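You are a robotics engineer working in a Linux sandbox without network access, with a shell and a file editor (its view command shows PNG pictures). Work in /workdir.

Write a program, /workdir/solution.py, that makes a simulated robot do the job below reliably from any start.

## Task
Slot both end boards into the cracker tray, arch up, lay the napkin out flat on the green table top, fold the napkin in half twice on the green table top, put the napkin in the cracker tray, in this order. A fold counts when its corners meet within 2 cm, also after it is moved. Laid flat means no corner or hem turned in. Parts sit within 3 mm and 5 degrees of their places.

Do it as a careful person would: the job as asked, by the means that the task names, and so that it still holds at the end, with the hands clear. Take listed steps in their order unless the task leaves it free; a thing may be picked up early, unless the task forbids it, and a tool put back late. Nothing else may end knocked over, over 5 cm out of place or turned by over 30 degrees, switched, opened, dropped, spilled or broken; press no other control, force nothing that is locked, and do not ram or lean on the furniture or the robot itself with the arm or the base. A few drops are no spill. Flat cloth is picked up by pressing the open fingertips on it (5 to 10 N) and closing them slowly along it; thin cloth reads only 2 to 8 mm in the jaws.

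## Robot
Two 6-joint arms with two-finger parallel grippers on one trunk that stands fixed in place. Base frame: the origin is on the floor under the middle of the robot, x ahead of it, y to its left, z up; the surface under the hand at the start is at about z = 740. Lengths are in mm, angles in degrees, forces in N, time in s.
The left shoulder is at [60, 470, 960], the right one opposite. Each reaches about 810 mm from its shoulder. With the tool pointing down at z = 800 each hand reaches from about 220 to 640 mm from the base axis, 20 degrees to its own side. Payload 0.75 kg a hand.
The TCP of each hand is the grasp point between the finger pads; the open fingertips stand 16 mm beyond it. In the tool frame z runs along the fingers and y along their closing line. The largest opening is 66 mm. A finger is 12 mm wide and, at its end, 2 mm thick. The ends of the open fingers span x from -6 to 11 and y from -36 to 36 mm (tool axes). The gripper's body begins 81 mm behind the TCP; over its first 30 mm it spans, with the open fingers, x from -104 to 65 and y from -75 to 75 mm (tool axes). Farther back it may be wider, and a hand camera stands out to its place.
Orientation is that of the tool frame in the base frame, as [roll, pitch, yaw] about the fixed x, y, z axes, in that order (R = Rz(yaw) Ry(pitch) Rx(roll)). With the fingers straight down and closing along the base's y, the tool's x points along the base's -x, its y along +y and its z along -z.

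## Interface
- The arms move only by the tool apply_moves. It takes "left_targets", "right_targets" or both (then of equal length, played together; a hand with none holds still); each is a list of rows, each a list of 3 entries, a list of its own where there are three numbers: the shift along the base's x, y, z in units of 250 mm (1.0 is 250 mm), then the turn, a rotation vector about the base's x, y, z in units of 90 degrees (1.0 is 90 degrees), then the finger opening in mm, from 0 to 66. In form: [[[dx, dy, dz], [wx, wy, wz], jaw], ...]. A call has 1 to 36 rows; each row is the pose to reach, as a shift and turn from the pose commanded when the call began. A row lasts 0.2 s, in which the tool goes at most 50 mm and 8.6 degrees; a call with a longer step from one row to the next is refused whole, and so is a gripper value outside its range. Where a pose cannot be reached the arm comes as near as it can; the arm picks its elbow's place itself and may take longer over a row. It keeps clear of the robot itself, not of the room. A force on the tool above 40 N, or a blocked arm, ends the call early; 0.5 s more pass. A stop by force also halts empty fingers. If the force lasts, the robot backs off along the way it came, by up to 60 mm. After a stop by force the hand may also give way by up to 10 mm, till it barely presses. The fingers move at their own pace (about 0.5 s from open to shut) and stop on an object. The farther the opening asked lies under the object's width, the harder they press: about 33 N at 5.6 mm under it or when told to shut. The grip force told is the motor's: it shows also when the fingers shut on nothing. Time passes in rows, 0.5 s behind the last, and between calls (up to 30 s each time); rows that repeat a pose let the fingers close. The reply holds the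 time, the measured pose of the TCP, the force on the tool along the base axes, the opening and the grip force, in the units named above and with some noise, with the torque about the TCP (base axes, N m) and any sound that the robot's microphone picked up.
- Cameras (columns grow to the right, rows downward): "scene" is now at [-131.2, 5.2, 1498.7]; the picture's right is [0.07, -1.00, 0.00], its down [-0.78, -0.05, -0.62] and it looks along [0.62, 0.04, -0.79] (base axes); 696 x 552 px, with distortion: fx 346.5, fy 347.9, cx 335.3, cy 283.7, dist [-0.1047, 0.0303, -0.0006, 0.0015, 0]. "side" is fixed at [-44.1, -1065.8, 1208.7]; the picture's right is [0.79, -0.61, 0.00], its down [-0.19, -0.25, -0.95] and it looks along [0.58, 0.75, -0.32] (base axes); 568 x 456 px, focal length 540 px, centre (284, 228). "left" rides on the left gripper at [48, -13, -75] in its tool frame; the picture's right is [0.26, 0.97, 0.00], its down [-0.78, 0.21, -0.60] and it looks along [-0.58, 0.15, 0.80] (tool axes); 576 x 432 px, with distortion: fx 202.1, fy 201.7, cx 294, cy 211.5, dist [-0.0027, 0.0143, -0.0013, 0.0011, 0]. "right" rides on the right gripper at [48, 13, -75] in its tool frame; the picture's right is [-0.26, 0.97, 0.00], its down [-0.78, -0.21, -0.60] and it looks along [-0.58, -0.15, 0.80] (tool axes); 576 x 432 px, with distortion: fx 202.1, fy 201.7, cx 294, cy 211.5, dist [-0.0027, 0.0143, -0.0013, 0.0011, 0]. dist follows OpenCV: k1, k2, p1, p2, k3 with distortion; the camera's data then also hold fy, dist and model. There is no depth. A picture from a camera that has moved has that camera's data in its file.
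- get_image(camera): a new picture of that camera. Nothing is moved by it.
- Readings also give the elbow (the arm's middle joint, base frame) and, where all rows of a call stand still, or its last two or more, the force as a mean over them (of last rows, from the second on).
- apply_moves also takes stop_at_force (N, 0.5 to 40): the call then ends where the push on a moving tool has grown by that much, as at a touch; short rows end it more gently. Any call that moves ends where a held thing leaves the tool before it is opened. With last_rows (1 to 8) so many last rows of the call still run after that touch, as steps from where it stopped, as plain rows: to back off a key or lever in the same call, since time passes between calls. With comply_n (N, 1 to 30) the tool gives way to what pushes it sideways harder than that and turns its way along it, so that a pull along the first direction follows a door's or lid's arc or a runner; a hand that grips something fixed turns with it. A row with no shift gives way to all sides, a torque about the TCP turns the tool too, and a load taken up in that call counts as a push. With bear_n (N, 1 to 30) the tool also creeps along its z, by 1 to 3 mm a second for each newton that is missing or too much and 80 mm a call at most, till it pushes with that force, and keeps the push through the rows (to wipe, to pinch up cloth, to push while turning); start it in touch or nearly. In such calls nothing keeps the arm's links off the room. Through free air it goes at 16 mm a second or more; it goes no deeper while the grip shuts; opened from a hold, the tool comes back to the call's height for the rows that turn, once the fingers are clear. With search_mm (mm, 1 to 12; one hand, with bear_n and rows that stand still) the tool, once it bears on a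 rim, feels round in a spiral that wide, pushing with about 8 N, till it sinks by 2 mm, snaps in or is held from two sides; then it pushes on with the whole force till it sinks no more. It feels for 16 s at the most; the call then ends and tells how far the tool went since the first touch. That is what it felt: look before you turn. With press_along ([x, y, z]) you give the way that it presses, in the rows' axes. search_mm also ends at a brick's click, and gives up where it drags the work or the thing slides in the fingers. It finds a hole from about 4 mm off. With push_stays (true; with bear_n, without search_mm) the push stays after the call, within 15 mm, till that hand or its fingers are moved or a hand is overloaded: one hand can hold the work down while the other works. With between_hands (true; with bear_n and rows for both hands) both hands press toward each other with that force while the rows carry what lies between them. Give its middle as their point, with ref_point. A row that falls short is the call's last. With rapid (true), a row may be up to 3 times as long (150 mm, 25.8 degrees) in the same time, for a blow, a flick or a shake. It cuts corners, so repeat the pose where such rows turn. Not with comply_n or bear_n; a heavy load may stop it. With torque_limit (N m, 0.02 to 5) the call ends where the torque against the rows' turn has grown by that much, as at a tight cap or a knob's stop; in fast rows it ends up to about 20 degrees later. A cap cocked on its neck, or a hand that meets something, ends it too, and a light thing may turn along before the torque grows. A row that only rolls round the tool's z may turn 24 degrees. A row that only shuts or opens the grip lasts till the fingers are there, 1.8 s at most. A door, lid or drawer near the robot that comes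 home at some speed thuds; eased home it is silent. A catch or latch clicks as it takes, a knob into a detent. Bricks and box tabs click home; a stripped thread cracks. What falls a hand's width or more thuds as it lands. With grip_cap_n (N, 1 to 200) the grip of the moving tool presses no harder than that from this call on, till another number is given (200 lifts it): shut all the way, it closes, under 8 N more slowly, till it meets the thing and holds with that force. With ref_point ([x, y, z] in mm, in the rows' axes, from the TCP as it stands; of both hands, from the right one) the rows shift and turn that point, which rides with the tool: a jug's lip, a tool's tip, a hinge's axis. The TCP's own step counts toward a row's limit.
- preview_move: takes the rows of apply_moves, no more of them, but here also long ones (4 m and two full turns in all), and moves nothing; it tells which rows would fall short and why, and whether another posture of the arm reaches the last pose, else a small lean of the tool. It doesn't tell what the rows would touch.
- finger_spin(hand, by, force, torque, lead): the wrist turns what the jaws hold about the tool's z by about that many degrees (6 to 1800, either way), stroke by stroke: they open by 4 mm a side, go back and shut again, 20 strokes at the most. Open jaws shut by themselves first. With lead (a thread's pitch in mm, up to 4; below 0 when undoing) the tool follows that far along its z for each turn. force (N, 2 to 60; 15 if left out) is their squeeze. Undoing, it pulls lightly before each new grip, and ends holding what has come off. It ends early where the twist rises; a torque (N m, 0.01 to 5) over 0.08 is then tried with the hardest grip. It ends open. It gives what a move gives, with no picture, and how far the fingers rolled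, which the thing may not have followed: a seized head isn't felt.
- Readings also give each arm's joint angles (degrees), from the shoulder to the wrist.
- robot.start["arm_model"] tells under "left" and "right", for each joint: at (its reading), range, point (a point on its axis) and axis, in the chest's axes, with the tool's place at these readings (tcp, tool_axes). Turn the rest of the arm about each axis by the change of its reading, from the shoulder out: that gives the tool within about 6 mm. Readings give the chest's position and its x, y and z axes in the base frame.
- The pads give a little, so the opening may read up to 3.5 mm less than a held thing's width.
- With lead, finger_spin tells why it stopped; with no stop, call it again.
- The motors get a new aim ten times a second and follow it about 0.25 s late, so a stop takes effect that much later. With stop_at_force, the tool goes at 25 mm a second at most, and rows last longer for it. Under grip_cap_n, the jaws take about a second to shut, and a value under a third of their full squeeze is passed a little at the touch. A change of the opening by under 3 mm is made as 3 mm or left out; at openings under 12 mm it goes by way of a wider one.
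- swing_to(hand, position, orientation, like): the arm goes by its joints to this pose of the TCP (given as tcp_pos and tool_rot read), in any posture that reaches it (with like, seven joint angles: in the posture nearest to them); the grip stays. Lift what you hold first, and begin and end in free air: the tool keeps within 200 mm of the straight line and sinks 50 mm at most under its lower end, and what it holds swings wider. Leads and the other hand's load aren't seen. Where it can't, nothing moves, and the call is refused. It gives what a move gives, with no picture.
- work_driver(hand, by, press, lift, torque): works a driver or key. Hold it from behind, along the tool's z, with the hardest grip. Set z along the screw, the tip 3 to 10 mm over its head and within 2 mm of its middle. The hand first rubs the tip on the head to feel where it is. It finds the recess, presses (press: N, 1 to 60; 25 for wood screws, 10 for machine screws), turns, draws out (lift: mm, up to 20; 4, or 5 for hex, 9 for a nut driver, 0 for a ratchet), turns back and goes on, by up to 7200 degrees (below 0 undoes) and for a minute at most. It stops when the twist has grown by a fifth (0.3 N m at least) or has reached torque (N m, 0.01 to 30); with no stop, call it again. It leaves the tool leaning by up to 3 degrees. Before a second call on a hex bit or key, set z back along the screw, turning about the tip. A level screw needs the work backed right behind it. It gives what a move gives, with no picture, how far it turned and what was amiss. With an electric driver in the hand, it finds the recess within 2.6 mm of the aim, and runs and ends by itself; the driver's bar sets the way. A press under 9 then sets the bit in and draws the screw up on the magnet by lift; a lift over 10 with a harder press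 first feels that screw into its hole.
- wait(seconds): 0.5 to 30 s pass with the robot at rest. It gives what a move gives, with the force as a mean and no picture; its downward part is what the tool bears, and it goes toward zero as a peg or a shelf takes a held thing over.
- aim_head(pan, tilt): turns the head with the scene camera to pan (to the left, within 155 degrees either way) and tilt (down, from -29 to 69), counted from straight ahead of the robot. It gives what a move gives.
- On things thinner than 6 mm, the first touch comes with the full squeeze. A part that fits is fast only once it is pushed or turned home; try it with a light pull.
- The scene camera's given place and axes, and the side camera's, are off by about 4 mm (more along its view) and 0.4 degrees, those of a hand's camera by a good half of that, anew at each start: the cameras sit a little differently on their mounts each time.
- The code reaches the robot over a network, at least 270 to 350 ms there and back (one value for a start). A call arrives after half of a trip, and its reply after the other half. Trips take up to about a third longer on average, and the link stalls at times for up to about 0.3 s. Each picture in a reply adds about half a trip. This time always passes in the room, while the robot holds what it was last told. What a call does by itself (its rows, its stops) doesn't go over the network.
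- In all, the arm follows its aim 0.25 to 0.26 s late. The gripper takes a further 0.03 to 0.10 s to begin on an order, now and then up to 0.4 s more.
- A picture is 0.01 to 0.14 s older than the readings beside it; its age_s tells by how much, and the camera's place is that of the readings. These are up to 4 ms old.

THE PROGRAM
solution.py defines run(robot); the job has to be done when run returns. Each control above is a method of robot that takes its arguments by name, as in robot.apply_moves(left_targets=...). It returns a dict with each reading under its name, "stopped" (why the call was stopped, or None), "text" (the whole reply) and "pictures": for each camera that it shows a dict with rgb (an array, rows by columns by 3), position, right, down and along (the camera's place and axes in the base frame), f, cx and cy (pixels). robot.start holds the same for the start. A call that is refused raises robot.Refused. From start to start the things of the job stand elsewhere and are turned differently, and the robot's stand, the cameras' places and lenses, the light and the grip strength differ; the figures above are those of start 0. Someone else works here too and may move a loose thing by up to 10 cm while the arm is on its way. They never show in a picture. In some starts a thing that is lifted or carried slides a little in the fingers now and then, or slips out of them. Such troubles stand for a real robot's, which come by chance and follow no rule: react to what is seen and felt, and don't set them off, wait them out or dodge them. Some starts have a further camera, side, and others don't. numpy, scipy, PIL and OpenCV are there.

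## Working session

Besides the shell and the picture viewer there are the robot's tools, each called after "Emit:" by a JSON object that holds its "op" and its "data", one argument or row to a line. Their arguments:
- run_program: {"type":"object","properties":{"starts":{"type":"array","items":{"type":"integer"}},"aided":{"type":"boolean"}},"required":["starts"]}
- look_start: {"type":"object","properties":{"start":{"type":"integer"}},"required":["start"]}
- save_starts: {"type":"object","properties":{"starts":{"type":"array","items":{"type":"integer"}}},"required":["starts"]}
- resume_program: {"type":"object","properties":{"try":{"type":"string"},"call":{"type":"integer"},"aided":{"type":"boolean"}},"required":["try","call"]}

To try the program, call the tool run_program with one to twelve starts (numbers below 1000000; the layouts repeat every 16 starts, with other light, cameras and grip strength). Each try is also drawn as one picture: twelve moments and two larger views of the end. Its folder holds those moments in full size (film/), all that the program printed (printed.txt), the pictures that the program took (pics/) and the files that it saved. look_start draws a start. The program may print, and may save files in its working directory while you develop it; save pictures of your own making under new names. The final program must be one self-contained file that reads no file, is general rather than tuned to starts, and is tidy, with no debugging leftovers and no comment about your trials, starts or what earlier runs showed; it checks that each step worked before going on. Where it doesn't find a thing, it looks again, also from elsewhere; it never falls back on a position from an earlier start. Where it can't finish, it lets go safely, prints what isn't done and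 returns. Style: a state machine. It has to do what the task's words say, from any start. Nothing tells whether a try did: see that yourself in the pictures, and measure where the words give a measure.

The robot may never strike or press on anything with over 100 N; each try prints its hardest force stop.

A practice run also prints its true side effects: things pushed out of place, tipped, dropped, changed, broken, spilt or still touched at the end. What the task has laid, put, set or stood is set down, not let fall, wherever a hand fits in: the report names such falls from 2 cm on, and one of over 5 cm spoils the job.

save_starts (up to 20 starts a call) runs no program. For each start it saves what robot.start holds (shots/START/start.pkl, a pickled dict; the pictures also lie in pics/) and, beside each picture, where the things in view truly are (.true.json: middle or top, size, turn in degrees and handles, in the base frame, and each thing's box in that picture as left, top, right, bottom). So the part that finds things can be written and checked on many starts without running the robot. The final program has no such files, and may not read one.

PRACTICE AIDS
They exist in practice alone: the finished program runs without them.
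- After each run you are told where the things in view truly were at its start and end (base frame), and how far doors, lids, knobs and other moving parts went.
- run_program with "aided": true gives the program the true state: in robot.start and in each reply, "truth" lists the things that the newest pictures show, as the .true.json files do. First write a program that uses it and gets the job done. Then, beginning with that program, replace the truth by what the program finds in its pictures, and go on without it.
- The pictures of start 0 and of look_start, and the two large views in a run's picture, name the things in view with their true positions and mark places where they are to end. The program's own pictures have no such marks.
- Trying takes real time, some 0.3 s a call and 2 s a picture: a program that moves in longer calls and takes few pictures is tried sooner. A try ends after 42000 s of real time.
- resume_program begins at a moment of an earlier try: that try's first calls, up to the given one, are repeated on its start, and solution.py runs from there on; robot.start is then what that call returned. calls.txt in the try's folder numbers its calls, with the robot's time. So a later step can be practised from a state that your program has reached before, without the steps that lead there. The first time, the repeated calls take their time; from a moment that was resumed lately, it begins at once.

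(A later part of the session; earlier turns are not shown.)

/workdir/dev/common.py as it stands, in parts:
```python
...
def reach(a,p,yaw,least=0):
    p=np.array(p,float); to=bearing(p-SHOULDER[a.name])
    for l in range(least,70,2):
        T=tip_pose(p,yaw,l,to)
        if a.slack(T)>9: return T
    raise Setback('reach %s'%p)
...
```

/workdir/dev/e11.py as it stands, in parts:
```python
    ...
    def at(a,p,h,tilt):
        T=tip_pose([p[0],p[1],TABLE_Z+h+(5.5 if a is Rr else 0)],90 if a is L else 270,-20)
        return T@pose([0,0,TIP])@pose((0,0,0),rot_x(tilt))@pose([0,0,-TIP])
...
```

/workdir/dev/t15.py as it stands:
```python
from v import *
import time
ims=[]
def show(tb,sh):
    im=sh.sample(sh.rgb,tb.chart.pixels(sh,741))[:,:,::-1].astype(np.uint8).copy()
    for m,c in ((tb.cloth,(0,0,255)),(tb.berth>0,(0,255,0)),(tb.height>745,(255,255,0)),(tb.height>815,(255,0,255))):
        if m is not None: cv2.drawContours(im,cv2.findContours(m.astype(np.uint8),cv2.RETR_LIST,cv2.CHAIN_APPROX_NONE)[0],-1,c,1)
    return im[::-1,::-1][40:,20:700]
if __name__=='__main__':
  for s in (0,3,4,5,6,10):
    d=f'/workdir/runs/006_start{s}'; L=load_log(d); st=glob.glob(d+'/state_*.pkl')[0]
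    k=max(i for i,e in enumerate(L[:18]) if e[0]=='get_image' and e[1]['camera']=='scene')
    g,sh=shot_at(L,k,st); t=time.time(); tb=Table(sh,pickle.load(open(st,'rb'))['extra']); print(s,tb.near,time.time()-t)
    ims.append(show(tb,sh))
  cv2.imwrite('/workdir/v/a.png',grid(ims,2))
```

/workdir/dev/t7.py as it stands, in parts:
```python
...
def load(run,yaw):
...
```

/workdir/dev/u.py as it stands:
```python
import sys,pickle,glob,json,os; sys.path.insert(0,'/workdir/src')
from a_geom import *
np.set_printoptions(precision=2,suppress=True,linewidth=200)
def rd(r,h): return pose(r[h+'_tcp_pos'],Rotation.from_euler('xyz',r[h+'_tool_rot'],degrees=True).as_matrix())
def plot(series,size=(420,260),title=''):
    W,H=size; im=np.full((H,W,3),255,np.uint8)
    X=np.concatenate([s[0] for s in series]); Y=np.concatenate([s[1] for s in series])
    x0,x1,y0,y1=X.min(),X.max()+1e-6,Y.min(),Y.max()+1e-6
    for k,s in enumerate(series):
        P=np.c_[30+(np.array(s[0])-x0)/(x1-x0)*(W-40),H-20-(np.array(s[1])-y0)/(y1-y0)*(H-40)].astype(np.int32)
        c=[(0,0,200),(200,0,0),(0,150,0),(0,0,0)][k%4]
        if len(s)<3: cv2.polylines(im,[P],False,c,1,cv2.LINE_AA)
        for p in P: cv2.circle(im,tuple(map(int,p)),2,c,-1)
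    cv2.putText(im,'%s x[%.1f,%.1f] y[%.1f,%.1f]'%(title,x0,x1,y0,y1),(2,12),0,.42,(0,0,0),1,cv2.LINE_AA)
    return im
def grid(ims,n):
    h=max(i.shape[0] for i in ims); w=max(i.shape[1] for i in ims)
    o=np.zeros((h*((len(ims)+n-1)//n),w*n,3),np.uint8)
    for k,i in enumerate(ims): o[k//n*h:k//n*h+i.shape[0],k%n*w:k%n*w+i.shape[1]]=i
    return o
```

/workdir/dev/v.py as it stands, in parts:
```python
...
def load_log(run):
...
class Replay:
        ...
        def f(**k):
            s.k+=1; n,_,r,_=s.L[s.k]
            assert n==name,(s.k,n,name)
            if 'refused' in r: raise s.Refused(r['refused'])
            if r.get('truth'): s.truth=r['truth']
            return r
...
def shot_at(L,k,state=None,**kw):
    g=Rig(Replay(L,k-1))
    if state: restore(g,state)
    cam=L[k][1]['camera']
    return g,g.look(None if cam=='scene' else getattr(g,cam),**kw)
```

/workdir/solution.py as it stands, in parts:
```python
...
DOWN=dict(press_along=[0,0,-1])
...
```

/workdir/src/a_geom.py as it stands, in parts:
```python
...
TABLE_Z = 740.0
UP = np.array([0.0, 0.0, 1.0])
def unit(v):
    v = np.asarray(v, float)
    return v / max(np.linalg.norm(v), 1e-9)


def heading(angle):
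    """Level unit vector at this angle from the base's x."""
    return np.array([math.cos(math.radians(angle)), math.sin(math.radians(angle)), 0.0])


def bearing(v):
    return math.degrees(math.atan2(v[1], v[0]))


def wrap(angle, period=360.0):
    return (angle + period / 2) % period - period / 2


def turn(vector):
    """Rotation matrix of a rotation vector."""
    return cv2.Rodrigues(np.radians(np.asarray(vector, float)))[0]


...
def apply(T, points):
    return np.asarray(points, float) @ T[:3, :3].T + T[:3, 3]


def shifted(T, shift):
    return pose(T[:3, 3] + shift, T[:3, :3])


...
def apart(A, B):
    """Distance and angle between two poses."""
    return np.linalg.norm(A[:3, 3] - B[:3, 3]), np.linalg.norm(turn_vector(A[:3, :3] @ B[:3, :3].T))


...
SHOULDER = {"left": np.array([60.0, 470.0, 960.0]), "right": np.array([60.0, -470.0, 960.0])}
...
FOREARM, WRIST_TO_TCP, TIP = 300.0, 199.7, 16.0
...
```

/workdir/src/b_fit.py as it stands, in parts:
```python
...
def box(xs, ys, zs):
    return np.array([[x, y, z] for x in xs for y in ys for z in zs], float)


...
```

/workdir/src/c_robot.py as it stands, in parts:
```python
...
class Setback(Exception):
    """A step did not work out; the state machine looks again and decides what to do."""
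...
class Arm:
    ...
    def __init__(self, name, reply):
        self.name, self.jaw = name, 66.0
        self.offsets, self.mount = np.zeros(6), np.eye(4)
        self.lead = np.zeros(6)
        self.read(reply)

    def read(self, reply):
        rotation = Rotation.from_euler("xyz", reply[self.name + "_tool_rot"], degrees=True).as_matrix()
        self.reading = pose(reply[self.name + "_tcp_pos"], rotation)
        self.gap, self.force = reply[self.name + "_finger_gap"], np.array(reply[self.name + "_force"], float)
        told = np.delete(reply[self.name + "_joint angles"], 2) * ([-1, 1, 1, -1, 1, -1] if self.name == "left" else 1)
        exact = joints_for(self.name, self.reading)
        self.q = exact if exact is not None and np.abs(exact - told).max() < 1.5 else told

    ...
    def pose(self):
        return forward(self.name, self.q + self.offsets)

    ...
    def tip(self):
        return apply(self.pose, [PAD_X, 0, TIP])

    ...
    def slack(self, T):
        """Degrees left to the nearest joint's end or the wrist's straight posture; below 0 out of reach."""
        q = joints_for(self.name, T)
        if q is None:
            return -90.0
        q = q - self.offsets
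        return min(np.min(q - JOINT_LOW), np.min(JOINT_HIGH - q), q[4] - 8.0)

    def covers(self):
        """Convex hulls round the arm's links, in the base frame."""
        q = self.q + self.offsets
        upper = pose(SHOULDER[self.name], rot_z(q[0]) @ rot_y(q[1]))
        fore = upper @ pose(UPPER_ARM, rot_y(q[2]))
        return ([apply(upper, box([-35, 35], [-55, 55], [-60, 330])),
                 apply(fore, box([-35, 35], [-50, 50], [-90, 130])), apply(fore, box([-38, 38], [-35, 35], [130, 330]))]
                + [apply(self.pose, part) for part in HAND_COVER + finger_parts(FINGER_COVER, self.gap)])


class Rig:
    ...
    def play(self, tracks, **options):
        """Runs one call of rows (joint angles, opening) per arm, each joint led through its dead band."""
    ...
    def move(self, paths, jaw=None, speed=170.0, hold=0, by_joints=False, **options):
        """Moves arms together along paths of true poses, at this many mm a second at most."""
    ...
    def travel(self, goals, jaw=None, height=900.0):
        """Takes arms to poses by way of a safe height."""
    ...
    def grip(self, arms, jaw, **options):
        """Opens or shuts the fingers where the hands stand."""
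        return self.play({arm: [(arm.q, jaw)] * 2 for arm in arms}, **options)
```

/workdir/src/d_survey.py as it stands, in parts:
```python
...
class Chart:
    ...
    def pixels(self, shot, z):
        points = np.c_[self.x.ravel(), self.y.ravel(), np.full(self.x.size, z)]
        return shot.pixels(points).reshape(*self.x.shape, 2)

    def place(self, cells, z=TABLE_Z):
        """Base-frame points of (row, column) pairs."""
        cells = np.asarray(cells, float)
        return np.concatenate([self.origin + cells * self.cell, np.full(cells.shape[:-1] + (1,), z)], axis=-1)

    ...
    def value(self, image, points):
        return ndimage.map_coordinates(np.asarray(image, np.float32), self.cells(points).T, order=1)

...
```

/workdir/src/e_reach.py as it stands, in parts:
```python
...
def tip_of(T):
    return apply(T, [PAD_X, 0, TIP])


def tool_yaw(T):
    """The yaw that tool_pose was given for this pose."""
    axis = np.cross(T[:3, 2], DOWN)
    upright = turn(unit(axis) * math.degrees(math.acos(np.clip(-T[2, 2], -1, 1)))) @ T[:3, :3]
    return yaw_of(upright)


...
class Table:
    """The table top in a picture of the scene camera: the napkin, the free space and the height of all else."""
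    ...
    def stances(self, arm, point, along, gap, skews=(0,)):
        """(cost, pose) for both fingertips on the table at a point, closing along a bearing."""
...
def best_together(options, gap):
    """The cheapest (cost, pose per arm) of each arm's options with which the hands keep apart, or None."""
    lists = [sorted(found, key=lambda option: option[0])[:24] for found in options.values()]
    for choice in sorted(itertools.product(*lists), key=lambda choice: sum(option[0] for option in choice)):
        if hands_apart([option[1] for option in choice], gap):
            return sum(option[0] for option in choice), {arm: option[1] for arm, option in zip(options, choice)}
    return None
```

View /workdir/v/a.png

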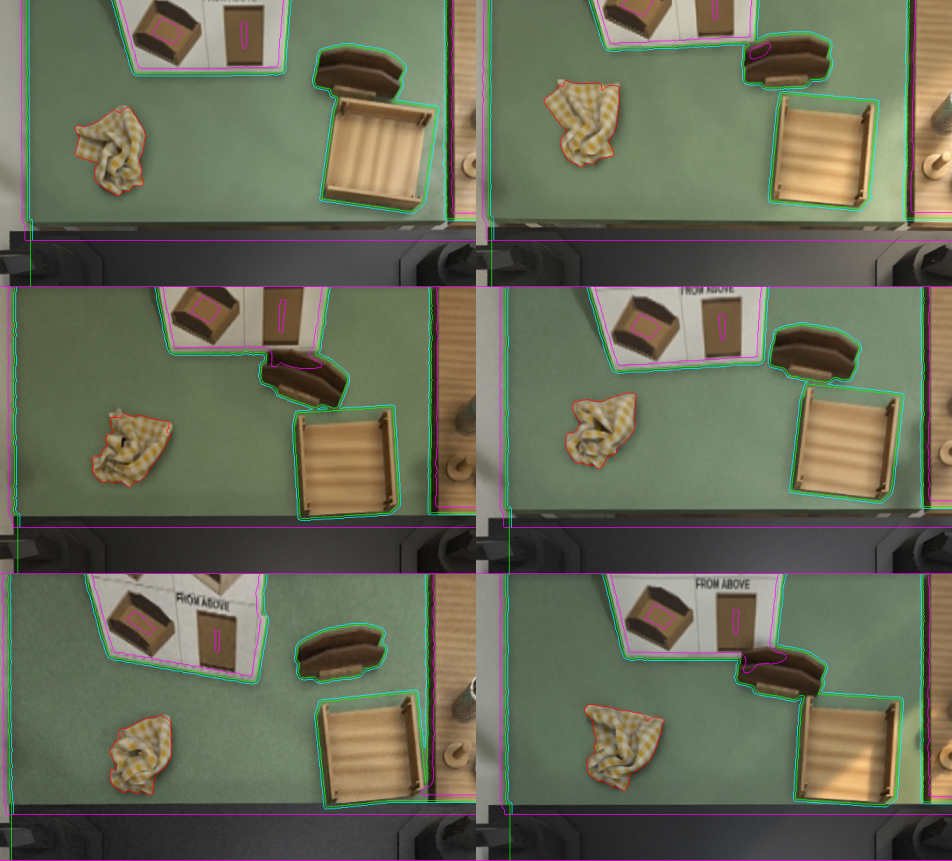

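```bash
cd /workdir; cat > src/g_cloth.py <<'E'


# ---------------------------------------------------------------- the napkin

SIDE = 330.0
PINCH_GAP, PINCH_FORCE, HEM_INSET = 46.0, 12.0, 9.0


class Cloth:
    """The napkin's outline on the table, and the four straight sides that fit it best."""

    def __init__(self, chart, mask):
        self.chart, self.area = chart, mask.sum() * chart.cell ** 2
        self.depth = chart.cell * (ndimage.distance_transform_edt(mask) - ndimage.distance_transform_edt(~mask))
        contour = max(cv2.findContours(mask.astype(np.uint8), cv2.RETR_LIST, cv2.CHAIN_APPROX_NONE)[0], key=len)
        self.outline = ndimage.gaussian_filter1d(chart.place(contour[:, 0, ::-1]), 1.0, axis=0, mode="wrap")
        self.middle = chart.place(np.argwhere(mask).mean(axis=0))
        self.hull = self.outline[spatial.ConvexHull(self.outline[:, :2]).vertices]
        self.corners, self.ragged = self.fit_sides()
        self.lengths = np.linalg.norm(np.roll(self.corners, -1, axis=0) - self.corners, axis=1)
        self.blunt = spatial.distance.cdist(self.corners, self.outline).min(axis=1)

    def fit_sides(self):
        """Corners (counter-clockwise from near right), and how far the outline strays from the side after each."""
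        yaw = wrap(cv2.minAreaRect(self.hull[:, :2].astype(np.float32))[2], 90)
        normals = np.array([heading(yaw - 90 + 90 * k) for k in range(4)])
        behind = (self.outline @ normals.T).max(axis=0) - self.outline @ normals.T
        lines, ragged = [], []
        for k, normal in enumerate(normals):
            along = np.cross(UP, normal)
            points = self.outline[behind.argmin(axis=1) == k]
            if len(points) < 8:
                points = self.outline[np.argsort(behind[:, k])[:8]]
            u, v = points @ along, points @ normal
            slope, level = 0.0, np.percentile(v, 70)
            for scale in (12, 6, 3, 2):
                slope, level = np.polyfit(u, v, 1, w=1 / (1 + ((v - slope * u - level) / scale) ** 2))
            slope = np.clip(slope, -0.6, 0.6)
            lines.append(np.r_[(normal - slope * along)[:2], level])
            ragged.append(np.percentile(np.abs(v - slope * u - level), 97))
        lines = np.array(lines)
        corners = [np.linalg.solve(lines[[k - 1, k], :2], lines[[k - 1, k], 2]) for k in range(4)]
        return np.c_[corners, np.full(4, TABLE_Z)], np.array(ragged)

    def spot(self, target, along, gap, margin):
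        """The point nearest the target at which both open fingertips stand this far inside the outline."""
        steps = np.arange(-90, 91, 2.0)
        points = (target + np.stack(np.meshgrid(steps, steps, [0.0]), axis=-1)).reshape(-1, 3)
        depth = [self.chart.value(self.depth, points + part * gap / 2 * heading(along)) for part in (-1, 0, 1)]
        points = points[np.min(depth, axis=0) >= margin + self.chart.cell / 2]
        return points[np.linalg.norm(points - target, axis=1).argmin()] if len(points) else None


class Lay:
    """A way to lay down cloth that hangs from the hands: they come down while they draw it along the table."""

    def __init__(self, end, line, way, run):
        self.end, self.line, self.run = np.array([end[0], end[1], TABLE_Z]), line, run
        self.across, self.travel = heading(line), heading(line + 90 * way)

    def rectangle(self, width, length):
        """Points round the patch of table that reaches back from the hands' last place."""
        u, v = np.meshgrid(np.linspace(-length, 0, 13), np.linspace(-width / 2, width / 2, 13))
        rim = (np.abs(v) == width / 2) | (u == 0) | (u == -length)
        return self.end + u[rim, None] * self.travel + v[rim, None] * self.across

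    def course(self, length, last):
        """Places of the point between the hands, from hanging free to this height over the table."""
        tail = max(self.run - 25 - 1.15 * length, 12)
        marks = [(self.run, length + 24), (self.run - 25, length - 2),
                 ((self.run - 25 + tail) / 2, (length + last) / 2 + 2), (tail, last + 8), (0, last)]
        return [self.end - back * self.travel + UP * height for back, height in marks]


class Pair:
    """Two hands that hold cloth between them, and how each is turned to the line from right to left."""

    def __init__(self, poses):
        self.poses = poses
        left, right = (tip_of(T) for _, T in sorted(poses.items(), key=lambda item: item[0].name))
        self.middle, self.line, self.span = (left + right) / 2, bearing(left - right), np.linalg.norm((left - right)[:2])

    def station(self, middle, line=None, wider=0.0):
        swing = 0.0 if line is None else wrap(line - self.line)
        half = heading(self.line + swing) * (self.span + wider) / 2
        return {arm: (middle + (half if arm.name == "left" else -half) + UP * arm.floor, tool_yaw(T) + swing)
                for arm, T in self.poses.items()}


class Hands:
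    """What the fingers do with cloth."""

    def __init__(self, rig):
        self.rig = rig

    def approach(self, poses, jaw):
        self.rig.travel({arm: shifted(T, UP * 45) for arm, T in poses.items()}, jaw=jaw, height=860)
        self.lower(poses)

    def lower(self, poses):
        self.rig.move({arm: shifted(T, UP * (arm.floor + 12)) for arm, T in poses.items()}, speed=120)
        self.rig.move({arm: shifted(T, UP * (arm.floor + 3)) for arm, T in poses.items()}, speed=50)

    def feel_floor(self, arms):
        """Notes the height at which the fingertips read when they bear on the table."""
        for arm in arms:
            edge = apply(arm.pose, box([-1.0, 9.4], [0.0], [TIP]))[:, 2].min() - TABLE_Z - 0.5
            arm.floor = float(np.clip(edge, -7.0, arm.floor + 6.0))

    def pinch(self, poses, gap=PINCH_GAP):
        """Bears on the cloth with the open fingertips and shuts them; returns the arms that hold nothing."""
        rows = {arm: [(arm.q, gap)] * 3 + [(arm.q, 0.0)] for arm in poses}
        self.rig.play(rows, bear_n=PINCH_FORCE, press_along=DOWN)
        self.feel_floor(poses)
        return [arm for arm in poses if arm.gap < 1.2]

    def take(self, poses, tries):
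        self.approach(poses, PINCH_GAP)
        empty = self.pinch(poses)
        for _ in range(tries - 1):
            if empty:
                self.rig.play({arm: [(arm.q, PINCH_GAP + 8)] for arm in empty}, bear_n=6, press_along=DOWN)
                empty = self.pinch(empty, PINCH_GAP + 8)
        if empty:
            self.rig.play({arm: [(arm.q, PINCH_GAP)] for arm in poses}, bear_n=6, press_along=DOWN)
            raise Setback("the fingers did not get hold of the napkin")

    def follow(self, paths, first, last, **options):
        """Moves along a stretch of planned paths with the cloth in the fingers."""
        reply = self.rig.move({arm: path[first:last] for arm, path in paths.items()}, **options)
        if reply["stopped"] or any(arm.gap < 0.9 for arm in paths):
            raise Setback("the napkin slipped from the fingers")
        if any(apart(arm.pose, path[first:last][-1])[0] > 30 for arm, path in paths.items()):
            raise Setback("the hands fell short with the napkin")

    def release(self, arms, sweep=(0.0, 0.0, 0.0)):
        """Opens the fingers a little and draws them off the cloth."""
        self.rig.grip(arms, 16.0)
        self.rig.move({arm: [arm.nearest(shifted(arm.pose, np.add(sweep, UP * 6))),
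                             arm.nearest(shifted(arm.pose, np.add(sweep, UP * 60)))] for arm in arms}, speed=110)

    def draw(self, paths):
        """Sets the fingertips on the cloth and slides it along the table."""
        start = {arm: path[0] for arm, path in paths.items()}
        self.approach(start, 20.0)
        self.rig.play({arm: [(arm.q, 20.0)] * 2 for arm in paths}, bear_n=4, press_along=DOWN)
        self.rig.move({arm: [shifted(T, UP * (arm.tip[2] - TABLE_Z)) for T in path[1:]] for arm, path in paths.items()},
                      speed=110, bear_n=4, press_along=DOWN)
        self.rig.move({arm: arm.nearest(shifted(arm.pose, UP * 50)) for arm in paths})


def fold_grasp(table, arms, ends, skews=(0, -12, 12, -24, 24)):
    """The best (cost, poses) to pinch a fold line at the two hems where it ends, or None."""
    found = []
    for order in (ends, ends[::-1]):
        inward = unit(order[1] - order[0])
        if inward @ [0.9, 1, 0] > 0.35 * math.sqrt(1.81):
            continue
        options = {arm: [option for skew in skews for option in table.stances(
            arm, end + sign * inward * (HEM_INSET + PINCH_GAP / 2 * math.sin(math.radians(abs(skew)))),
            bearing(inward) + 90, PINCH_GAP, [skew])] for arm, end, sign in zip(arms, order, (1, -1))}
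        found.append(best_together(options, PINCH_GAP))
    return min((f for f in found if f), key=lambda f: f[0], default=None)


def lays(table, width, length, lines, runs, overhang=0.0, ways=(1, -1)):
    """All lays, each with the longest run that it has room for, that leave cloth of this size on the free table."""
    for line, way, x, y in itertools.product(lines, ways, np.arange(236, 700, 16.0), np.arange(-130, 300, 16.0)):
        lay = Lay((x, y), line, way, 0)
        patch = lay.rectangle(width, length)
        if patch[:, 0].min() < table.near + 6 - overhang or table.at(table.berth, patch).min() < 12:
            continue
        for run in sorted(runs, reverse=True):
            swept = lay.rectangle(width, run)
            if swept[:, 0].min() > PLATFORM_X + 35 and table.at(table.berth, swept).min() >= 8:
                yield Lay((x, y), line, way, run)
E
python3 - <<'E'
s=open('/workdir/src/c_robot.py').read()
s=s.replace('''        self.lead = np.zeros(6)
''','''        self.lead, self.floor = np.zeros(6), 0.0
''')
s=s.replace('''    def covers(self):''','''    def nearest(self, T):
        """This pose, leaning outward as much as it takes to bring it within reach."""
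        axis = -heading(bearing(T[:3, 3] - SHOULDER[self.name]) + 90)
        leaning = (pose(T[:3, 3], turn(axis * lean) @ T[:3, :3]) for lean in (0, 4, 8, -8, 14, -14, 22, 32))
        return next((P for P in leaning if self.slack(P) > 1), T)

    def covers(self):''')
open('/workdir/src/c_robot.py','w').write(s)
E
cd dev; cat > t16.py <<'E'
from v import *
import time
from t15 import show
st='/workdir/runs/006_start9/state_16.pkl'; tray=pickle.load(open(st,'rb'))['extra']
L=load_log('013'); k=[i for i,e in enumerate(L) if e[0]=='get_image' and e[1]['camera']=='scene'][-1]
for run in ('012','013','014','016'):
    L=load_log(run); k=[i for i,e in enumerate(L) if e[0]=='get_image' and e[1]['camera']=='scene'][-1]
    g,sh=shot_at(L,k,st); tb=Table(sh,tray); c=Cloth(tb.chart,tb.cloth)
    print(run,c.area/330**2,c.corners[:,:2].round().tolist(),c.lengths,c.blunt,c.ragged,[t for t in L[k][2]['truth'] if t['name']=='napkin'][0]['own_corners'])
t=time.time(); A=list(lays(tb,330,165,(90,),(200,240,280))); print(len(A),time.time()-t)
t=time.time(); print(fold_grasp(tb,(g.left,g.right),np.array([[430,270,740.],[430,-50,740]])),time.time()-t)
for y in range(-20,140,20):
  print(y,[ (lambda f:round(f[0],1) if f else None)(fold_grasp(tb,(g.left,g.right),np.array([[x,y,740.],[x-160,y,740]]))) for x in range(400,560,20)])
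E
python3 t16.py
```

```text
012 0.9771166207529844 [[222.0, -77.0], [542.0, -84.0], [535.0, 265.0], [227.0, 253.0]] [320.72 348.93 308.92 330.15] [14.3  16.6   3.58 25.53] [10.99  2.6  17.52 12.71] [[234.0, -67.0, 741.0], [229.0, 228.0, 741.0], [533.0, 262.0, 756.0], [530.0, -70.0, 751.0]]
013 1.019504132231405 [[287.0, -71.0], [617.0, -19.0], [569.0, 308.0], [251.0, 269.0]] [333.33 331.26 321.04 341.34] [11.05 13.83  3.94  4.94] [ 8.96 11.98  4.43  3.81] [[288.0, -56.0, 741.0], [258.0, 272.0, 750.0], [576.0, 311.0, 757.0], [614.0, -4.0, 747.0]]
014 0.5162901744719927 [[267.0, -148.0], [433.0, -148.0], [426.0, 195.0], [272.0, 204.0]] [166.43 343.59 154.55 352.21] [ 4.32  9.94  9.58 19.35] [ 3.43  7.14 10.88  4.55] [[425.0, -144.0, 743.0], [384.0, 173.0, 741.0], [419.0, 200.0, 746.0], [423.0, -130.0, 750.0]]
016 0.8531129476584022 [[257.0, -54.0], [496.0, -62.0], [576.0, 276.0], [258.0, 284.0]] [240.1  347.36 318.86 338.04] [16.1   6.39 15.68 15.2 ] [35.49  2.84 15.81 14.98] [[278.0, -53.0, 741.0], [277.0, 279.0, 741.0], [572.0, 261.0, 754.0], [485.0, -61.0, 747.0]]
1182 0.25986528396606445
(0.04000000000000001, {<v.Arm object at 0x7f633b6605a0>: array([[  0. ,   1. ,  -0. , 430. ],
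       [  1. ,  -0. ,  -0. , 256.8],
       [ -0. ,   0. ,  -1. , 756. ],
       [  0. ,   0. ,   0. ,   1. ]]), <v.Arm object at 0x7f6321c71f20>: array([[ -0.  ,  -1.  ,   0.  , 430.  ],
       [ -1.  ,   0.  ,   0.09, -38.21],
       [ -0.09,   0.  ,  -1.  , 756.31],
       [  0.  ,   0.  ,   0.  ,   1.  ]])}) 0.06731271743774414
-20 [None, None, None, None, None, None, None, None]
0 [None, None, None, None, None, None, None, None]
20 [None, None, None, None, np.float64(2.1), np.float64(2.7), np.float64(3.4), np.float64(4.5)]
40 [None, None, None, None, 1.6, np.float64(2.0), np.float64(2.9), np.float64(4.0)]
60 [None, None, None, None, np.float64(2.1), np.float64(2.4), np.float64(3.1), np.float64(4.1)]
80 [np.float64(1.1), None, None, None, np.float64(2.9), np.float64(3.2), np.float64(3.9), np.float64(4.7)]
100 [np.float64(2.2), None, None, None, np.float64(3.7), np.float64(4.0), np.float64(4.5), None]
120 [None, None, None, None, np.float64(5.7), np.float64(6.7), np.float64(7.0), None]
```

```bash
cd /workdir/dev; cat > t17.py <<'E'
from v import *
st='/workdir/runs/006_start9/state_16.pkl'; tray=pickle.load(open(st,'rb'))['extra']
L=load_log('013'); k=[i for i,e in enumerate(L) if e[0]=='get_image' and e[1]['camera']=='scene'][-1]
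g,sh=shot_at(L,k,st); tb=Table(sh,tray); c=Cloth(tb.chart,tb.cloth)
C=np.array([t for t in L[k][2]['truth'] if t['name']=='napkin'][0]['own_corners'])
K=6; px=sh.pixels(c.outline); a=(px.min(0)-8).astype(int); b=(px.max(0)+8).astype(int)
ims=[]
for src in (sh.rgb[:,:,::-1],np.dstack([sh.red*700+30]*3)):
    im=cv2.resize(np.clip(src,0,255).astype(np.uint8)[a[1]:b[1],a[0]:b[0]],None,fx=K//1.3,fy=K//1.3,interpolation=cv2.INTER_CUBIC); kk=K//1.3
    f=lambda p:((p-a+.5)*kk-.5).round().astype(np.int32)
    cv2.polylines(im,[f(px)],True,(0,0,255),1)
    for p in f(sh.pixels(C)): cv2.circle(im,tuple(map(int,p)),3,(255,0,0),-1)
    ims.append(im)
cv2.imwrite('/workdir/v/a.png',grid(ims,2))
E
python3 t17.py
```

```text
(no output)
```

View /workdir/v/a.png

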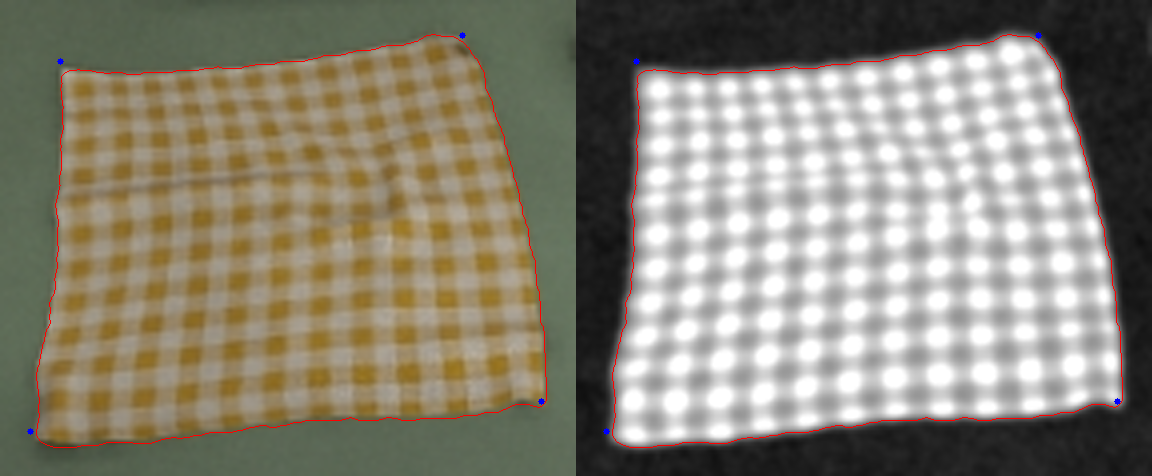

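```bash
cd /workdir && ls && cat build.sh && wc -l src/* dev/*
```

```text
build.sh
dev
pics
runs
shots
solution.py
src
start0
v
#!/bin/bash
# build.sh            -> final program;  build.sh dev/x.py ... -> with harness and experiment
cd /workdir
if [ $# -eq 0 ]; then cat src/[a-z]_*.py > solution.py; else cat src/[a-z]_*.py dev/harness.py "$@" > solution.py; fi
python3 -m py_compile solution.py && rm -rf __pycache__; wc -l solution.py
     122 src/a_geom.py
     270 src/b_fit.py
     213 src/c_robot.py
     200 src/d_survey.py
     145 src/e_reach.py
     176 src/g_cloth.py
      50 dev/base0.py
    2779 dev/cal5.pkl
      74 dev/common.py
      34 dev/e1.py
      26 dev/e10.py
      22 dev/e11.py
      61 dev/e2.py
      23 dev/e3.py
      12 dev/e4.py
      10 dev/e5.py
      10 dev/e6.py
      22 dev/e7.py
      13 dev/e8.py
      11 dev/e9.py
      49 dev/harness.py
       9 dev/m.py
       7 dev/m2.py
      18 dev/models0.py
      29 dev/t1.py
       8 dev/t10.py
      15 dev/t11.py
      16 dev/t12.py
      13 dev/t13.py
       9 dev/t14.py
      15 dev/t15.py
      13 dev/t16.py
      14 dev/t17.py
      16 dev/t2.py
      14 dev/t3.py
      21 dev/t4.py
      17 dev/t5.py
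      41 dev/t6.py
      35 dev/t7.py
      44 dev/t8.py
      12 dev/t9.py
      20 dev/u.py
      53 dev/v.py
    4761 total
```

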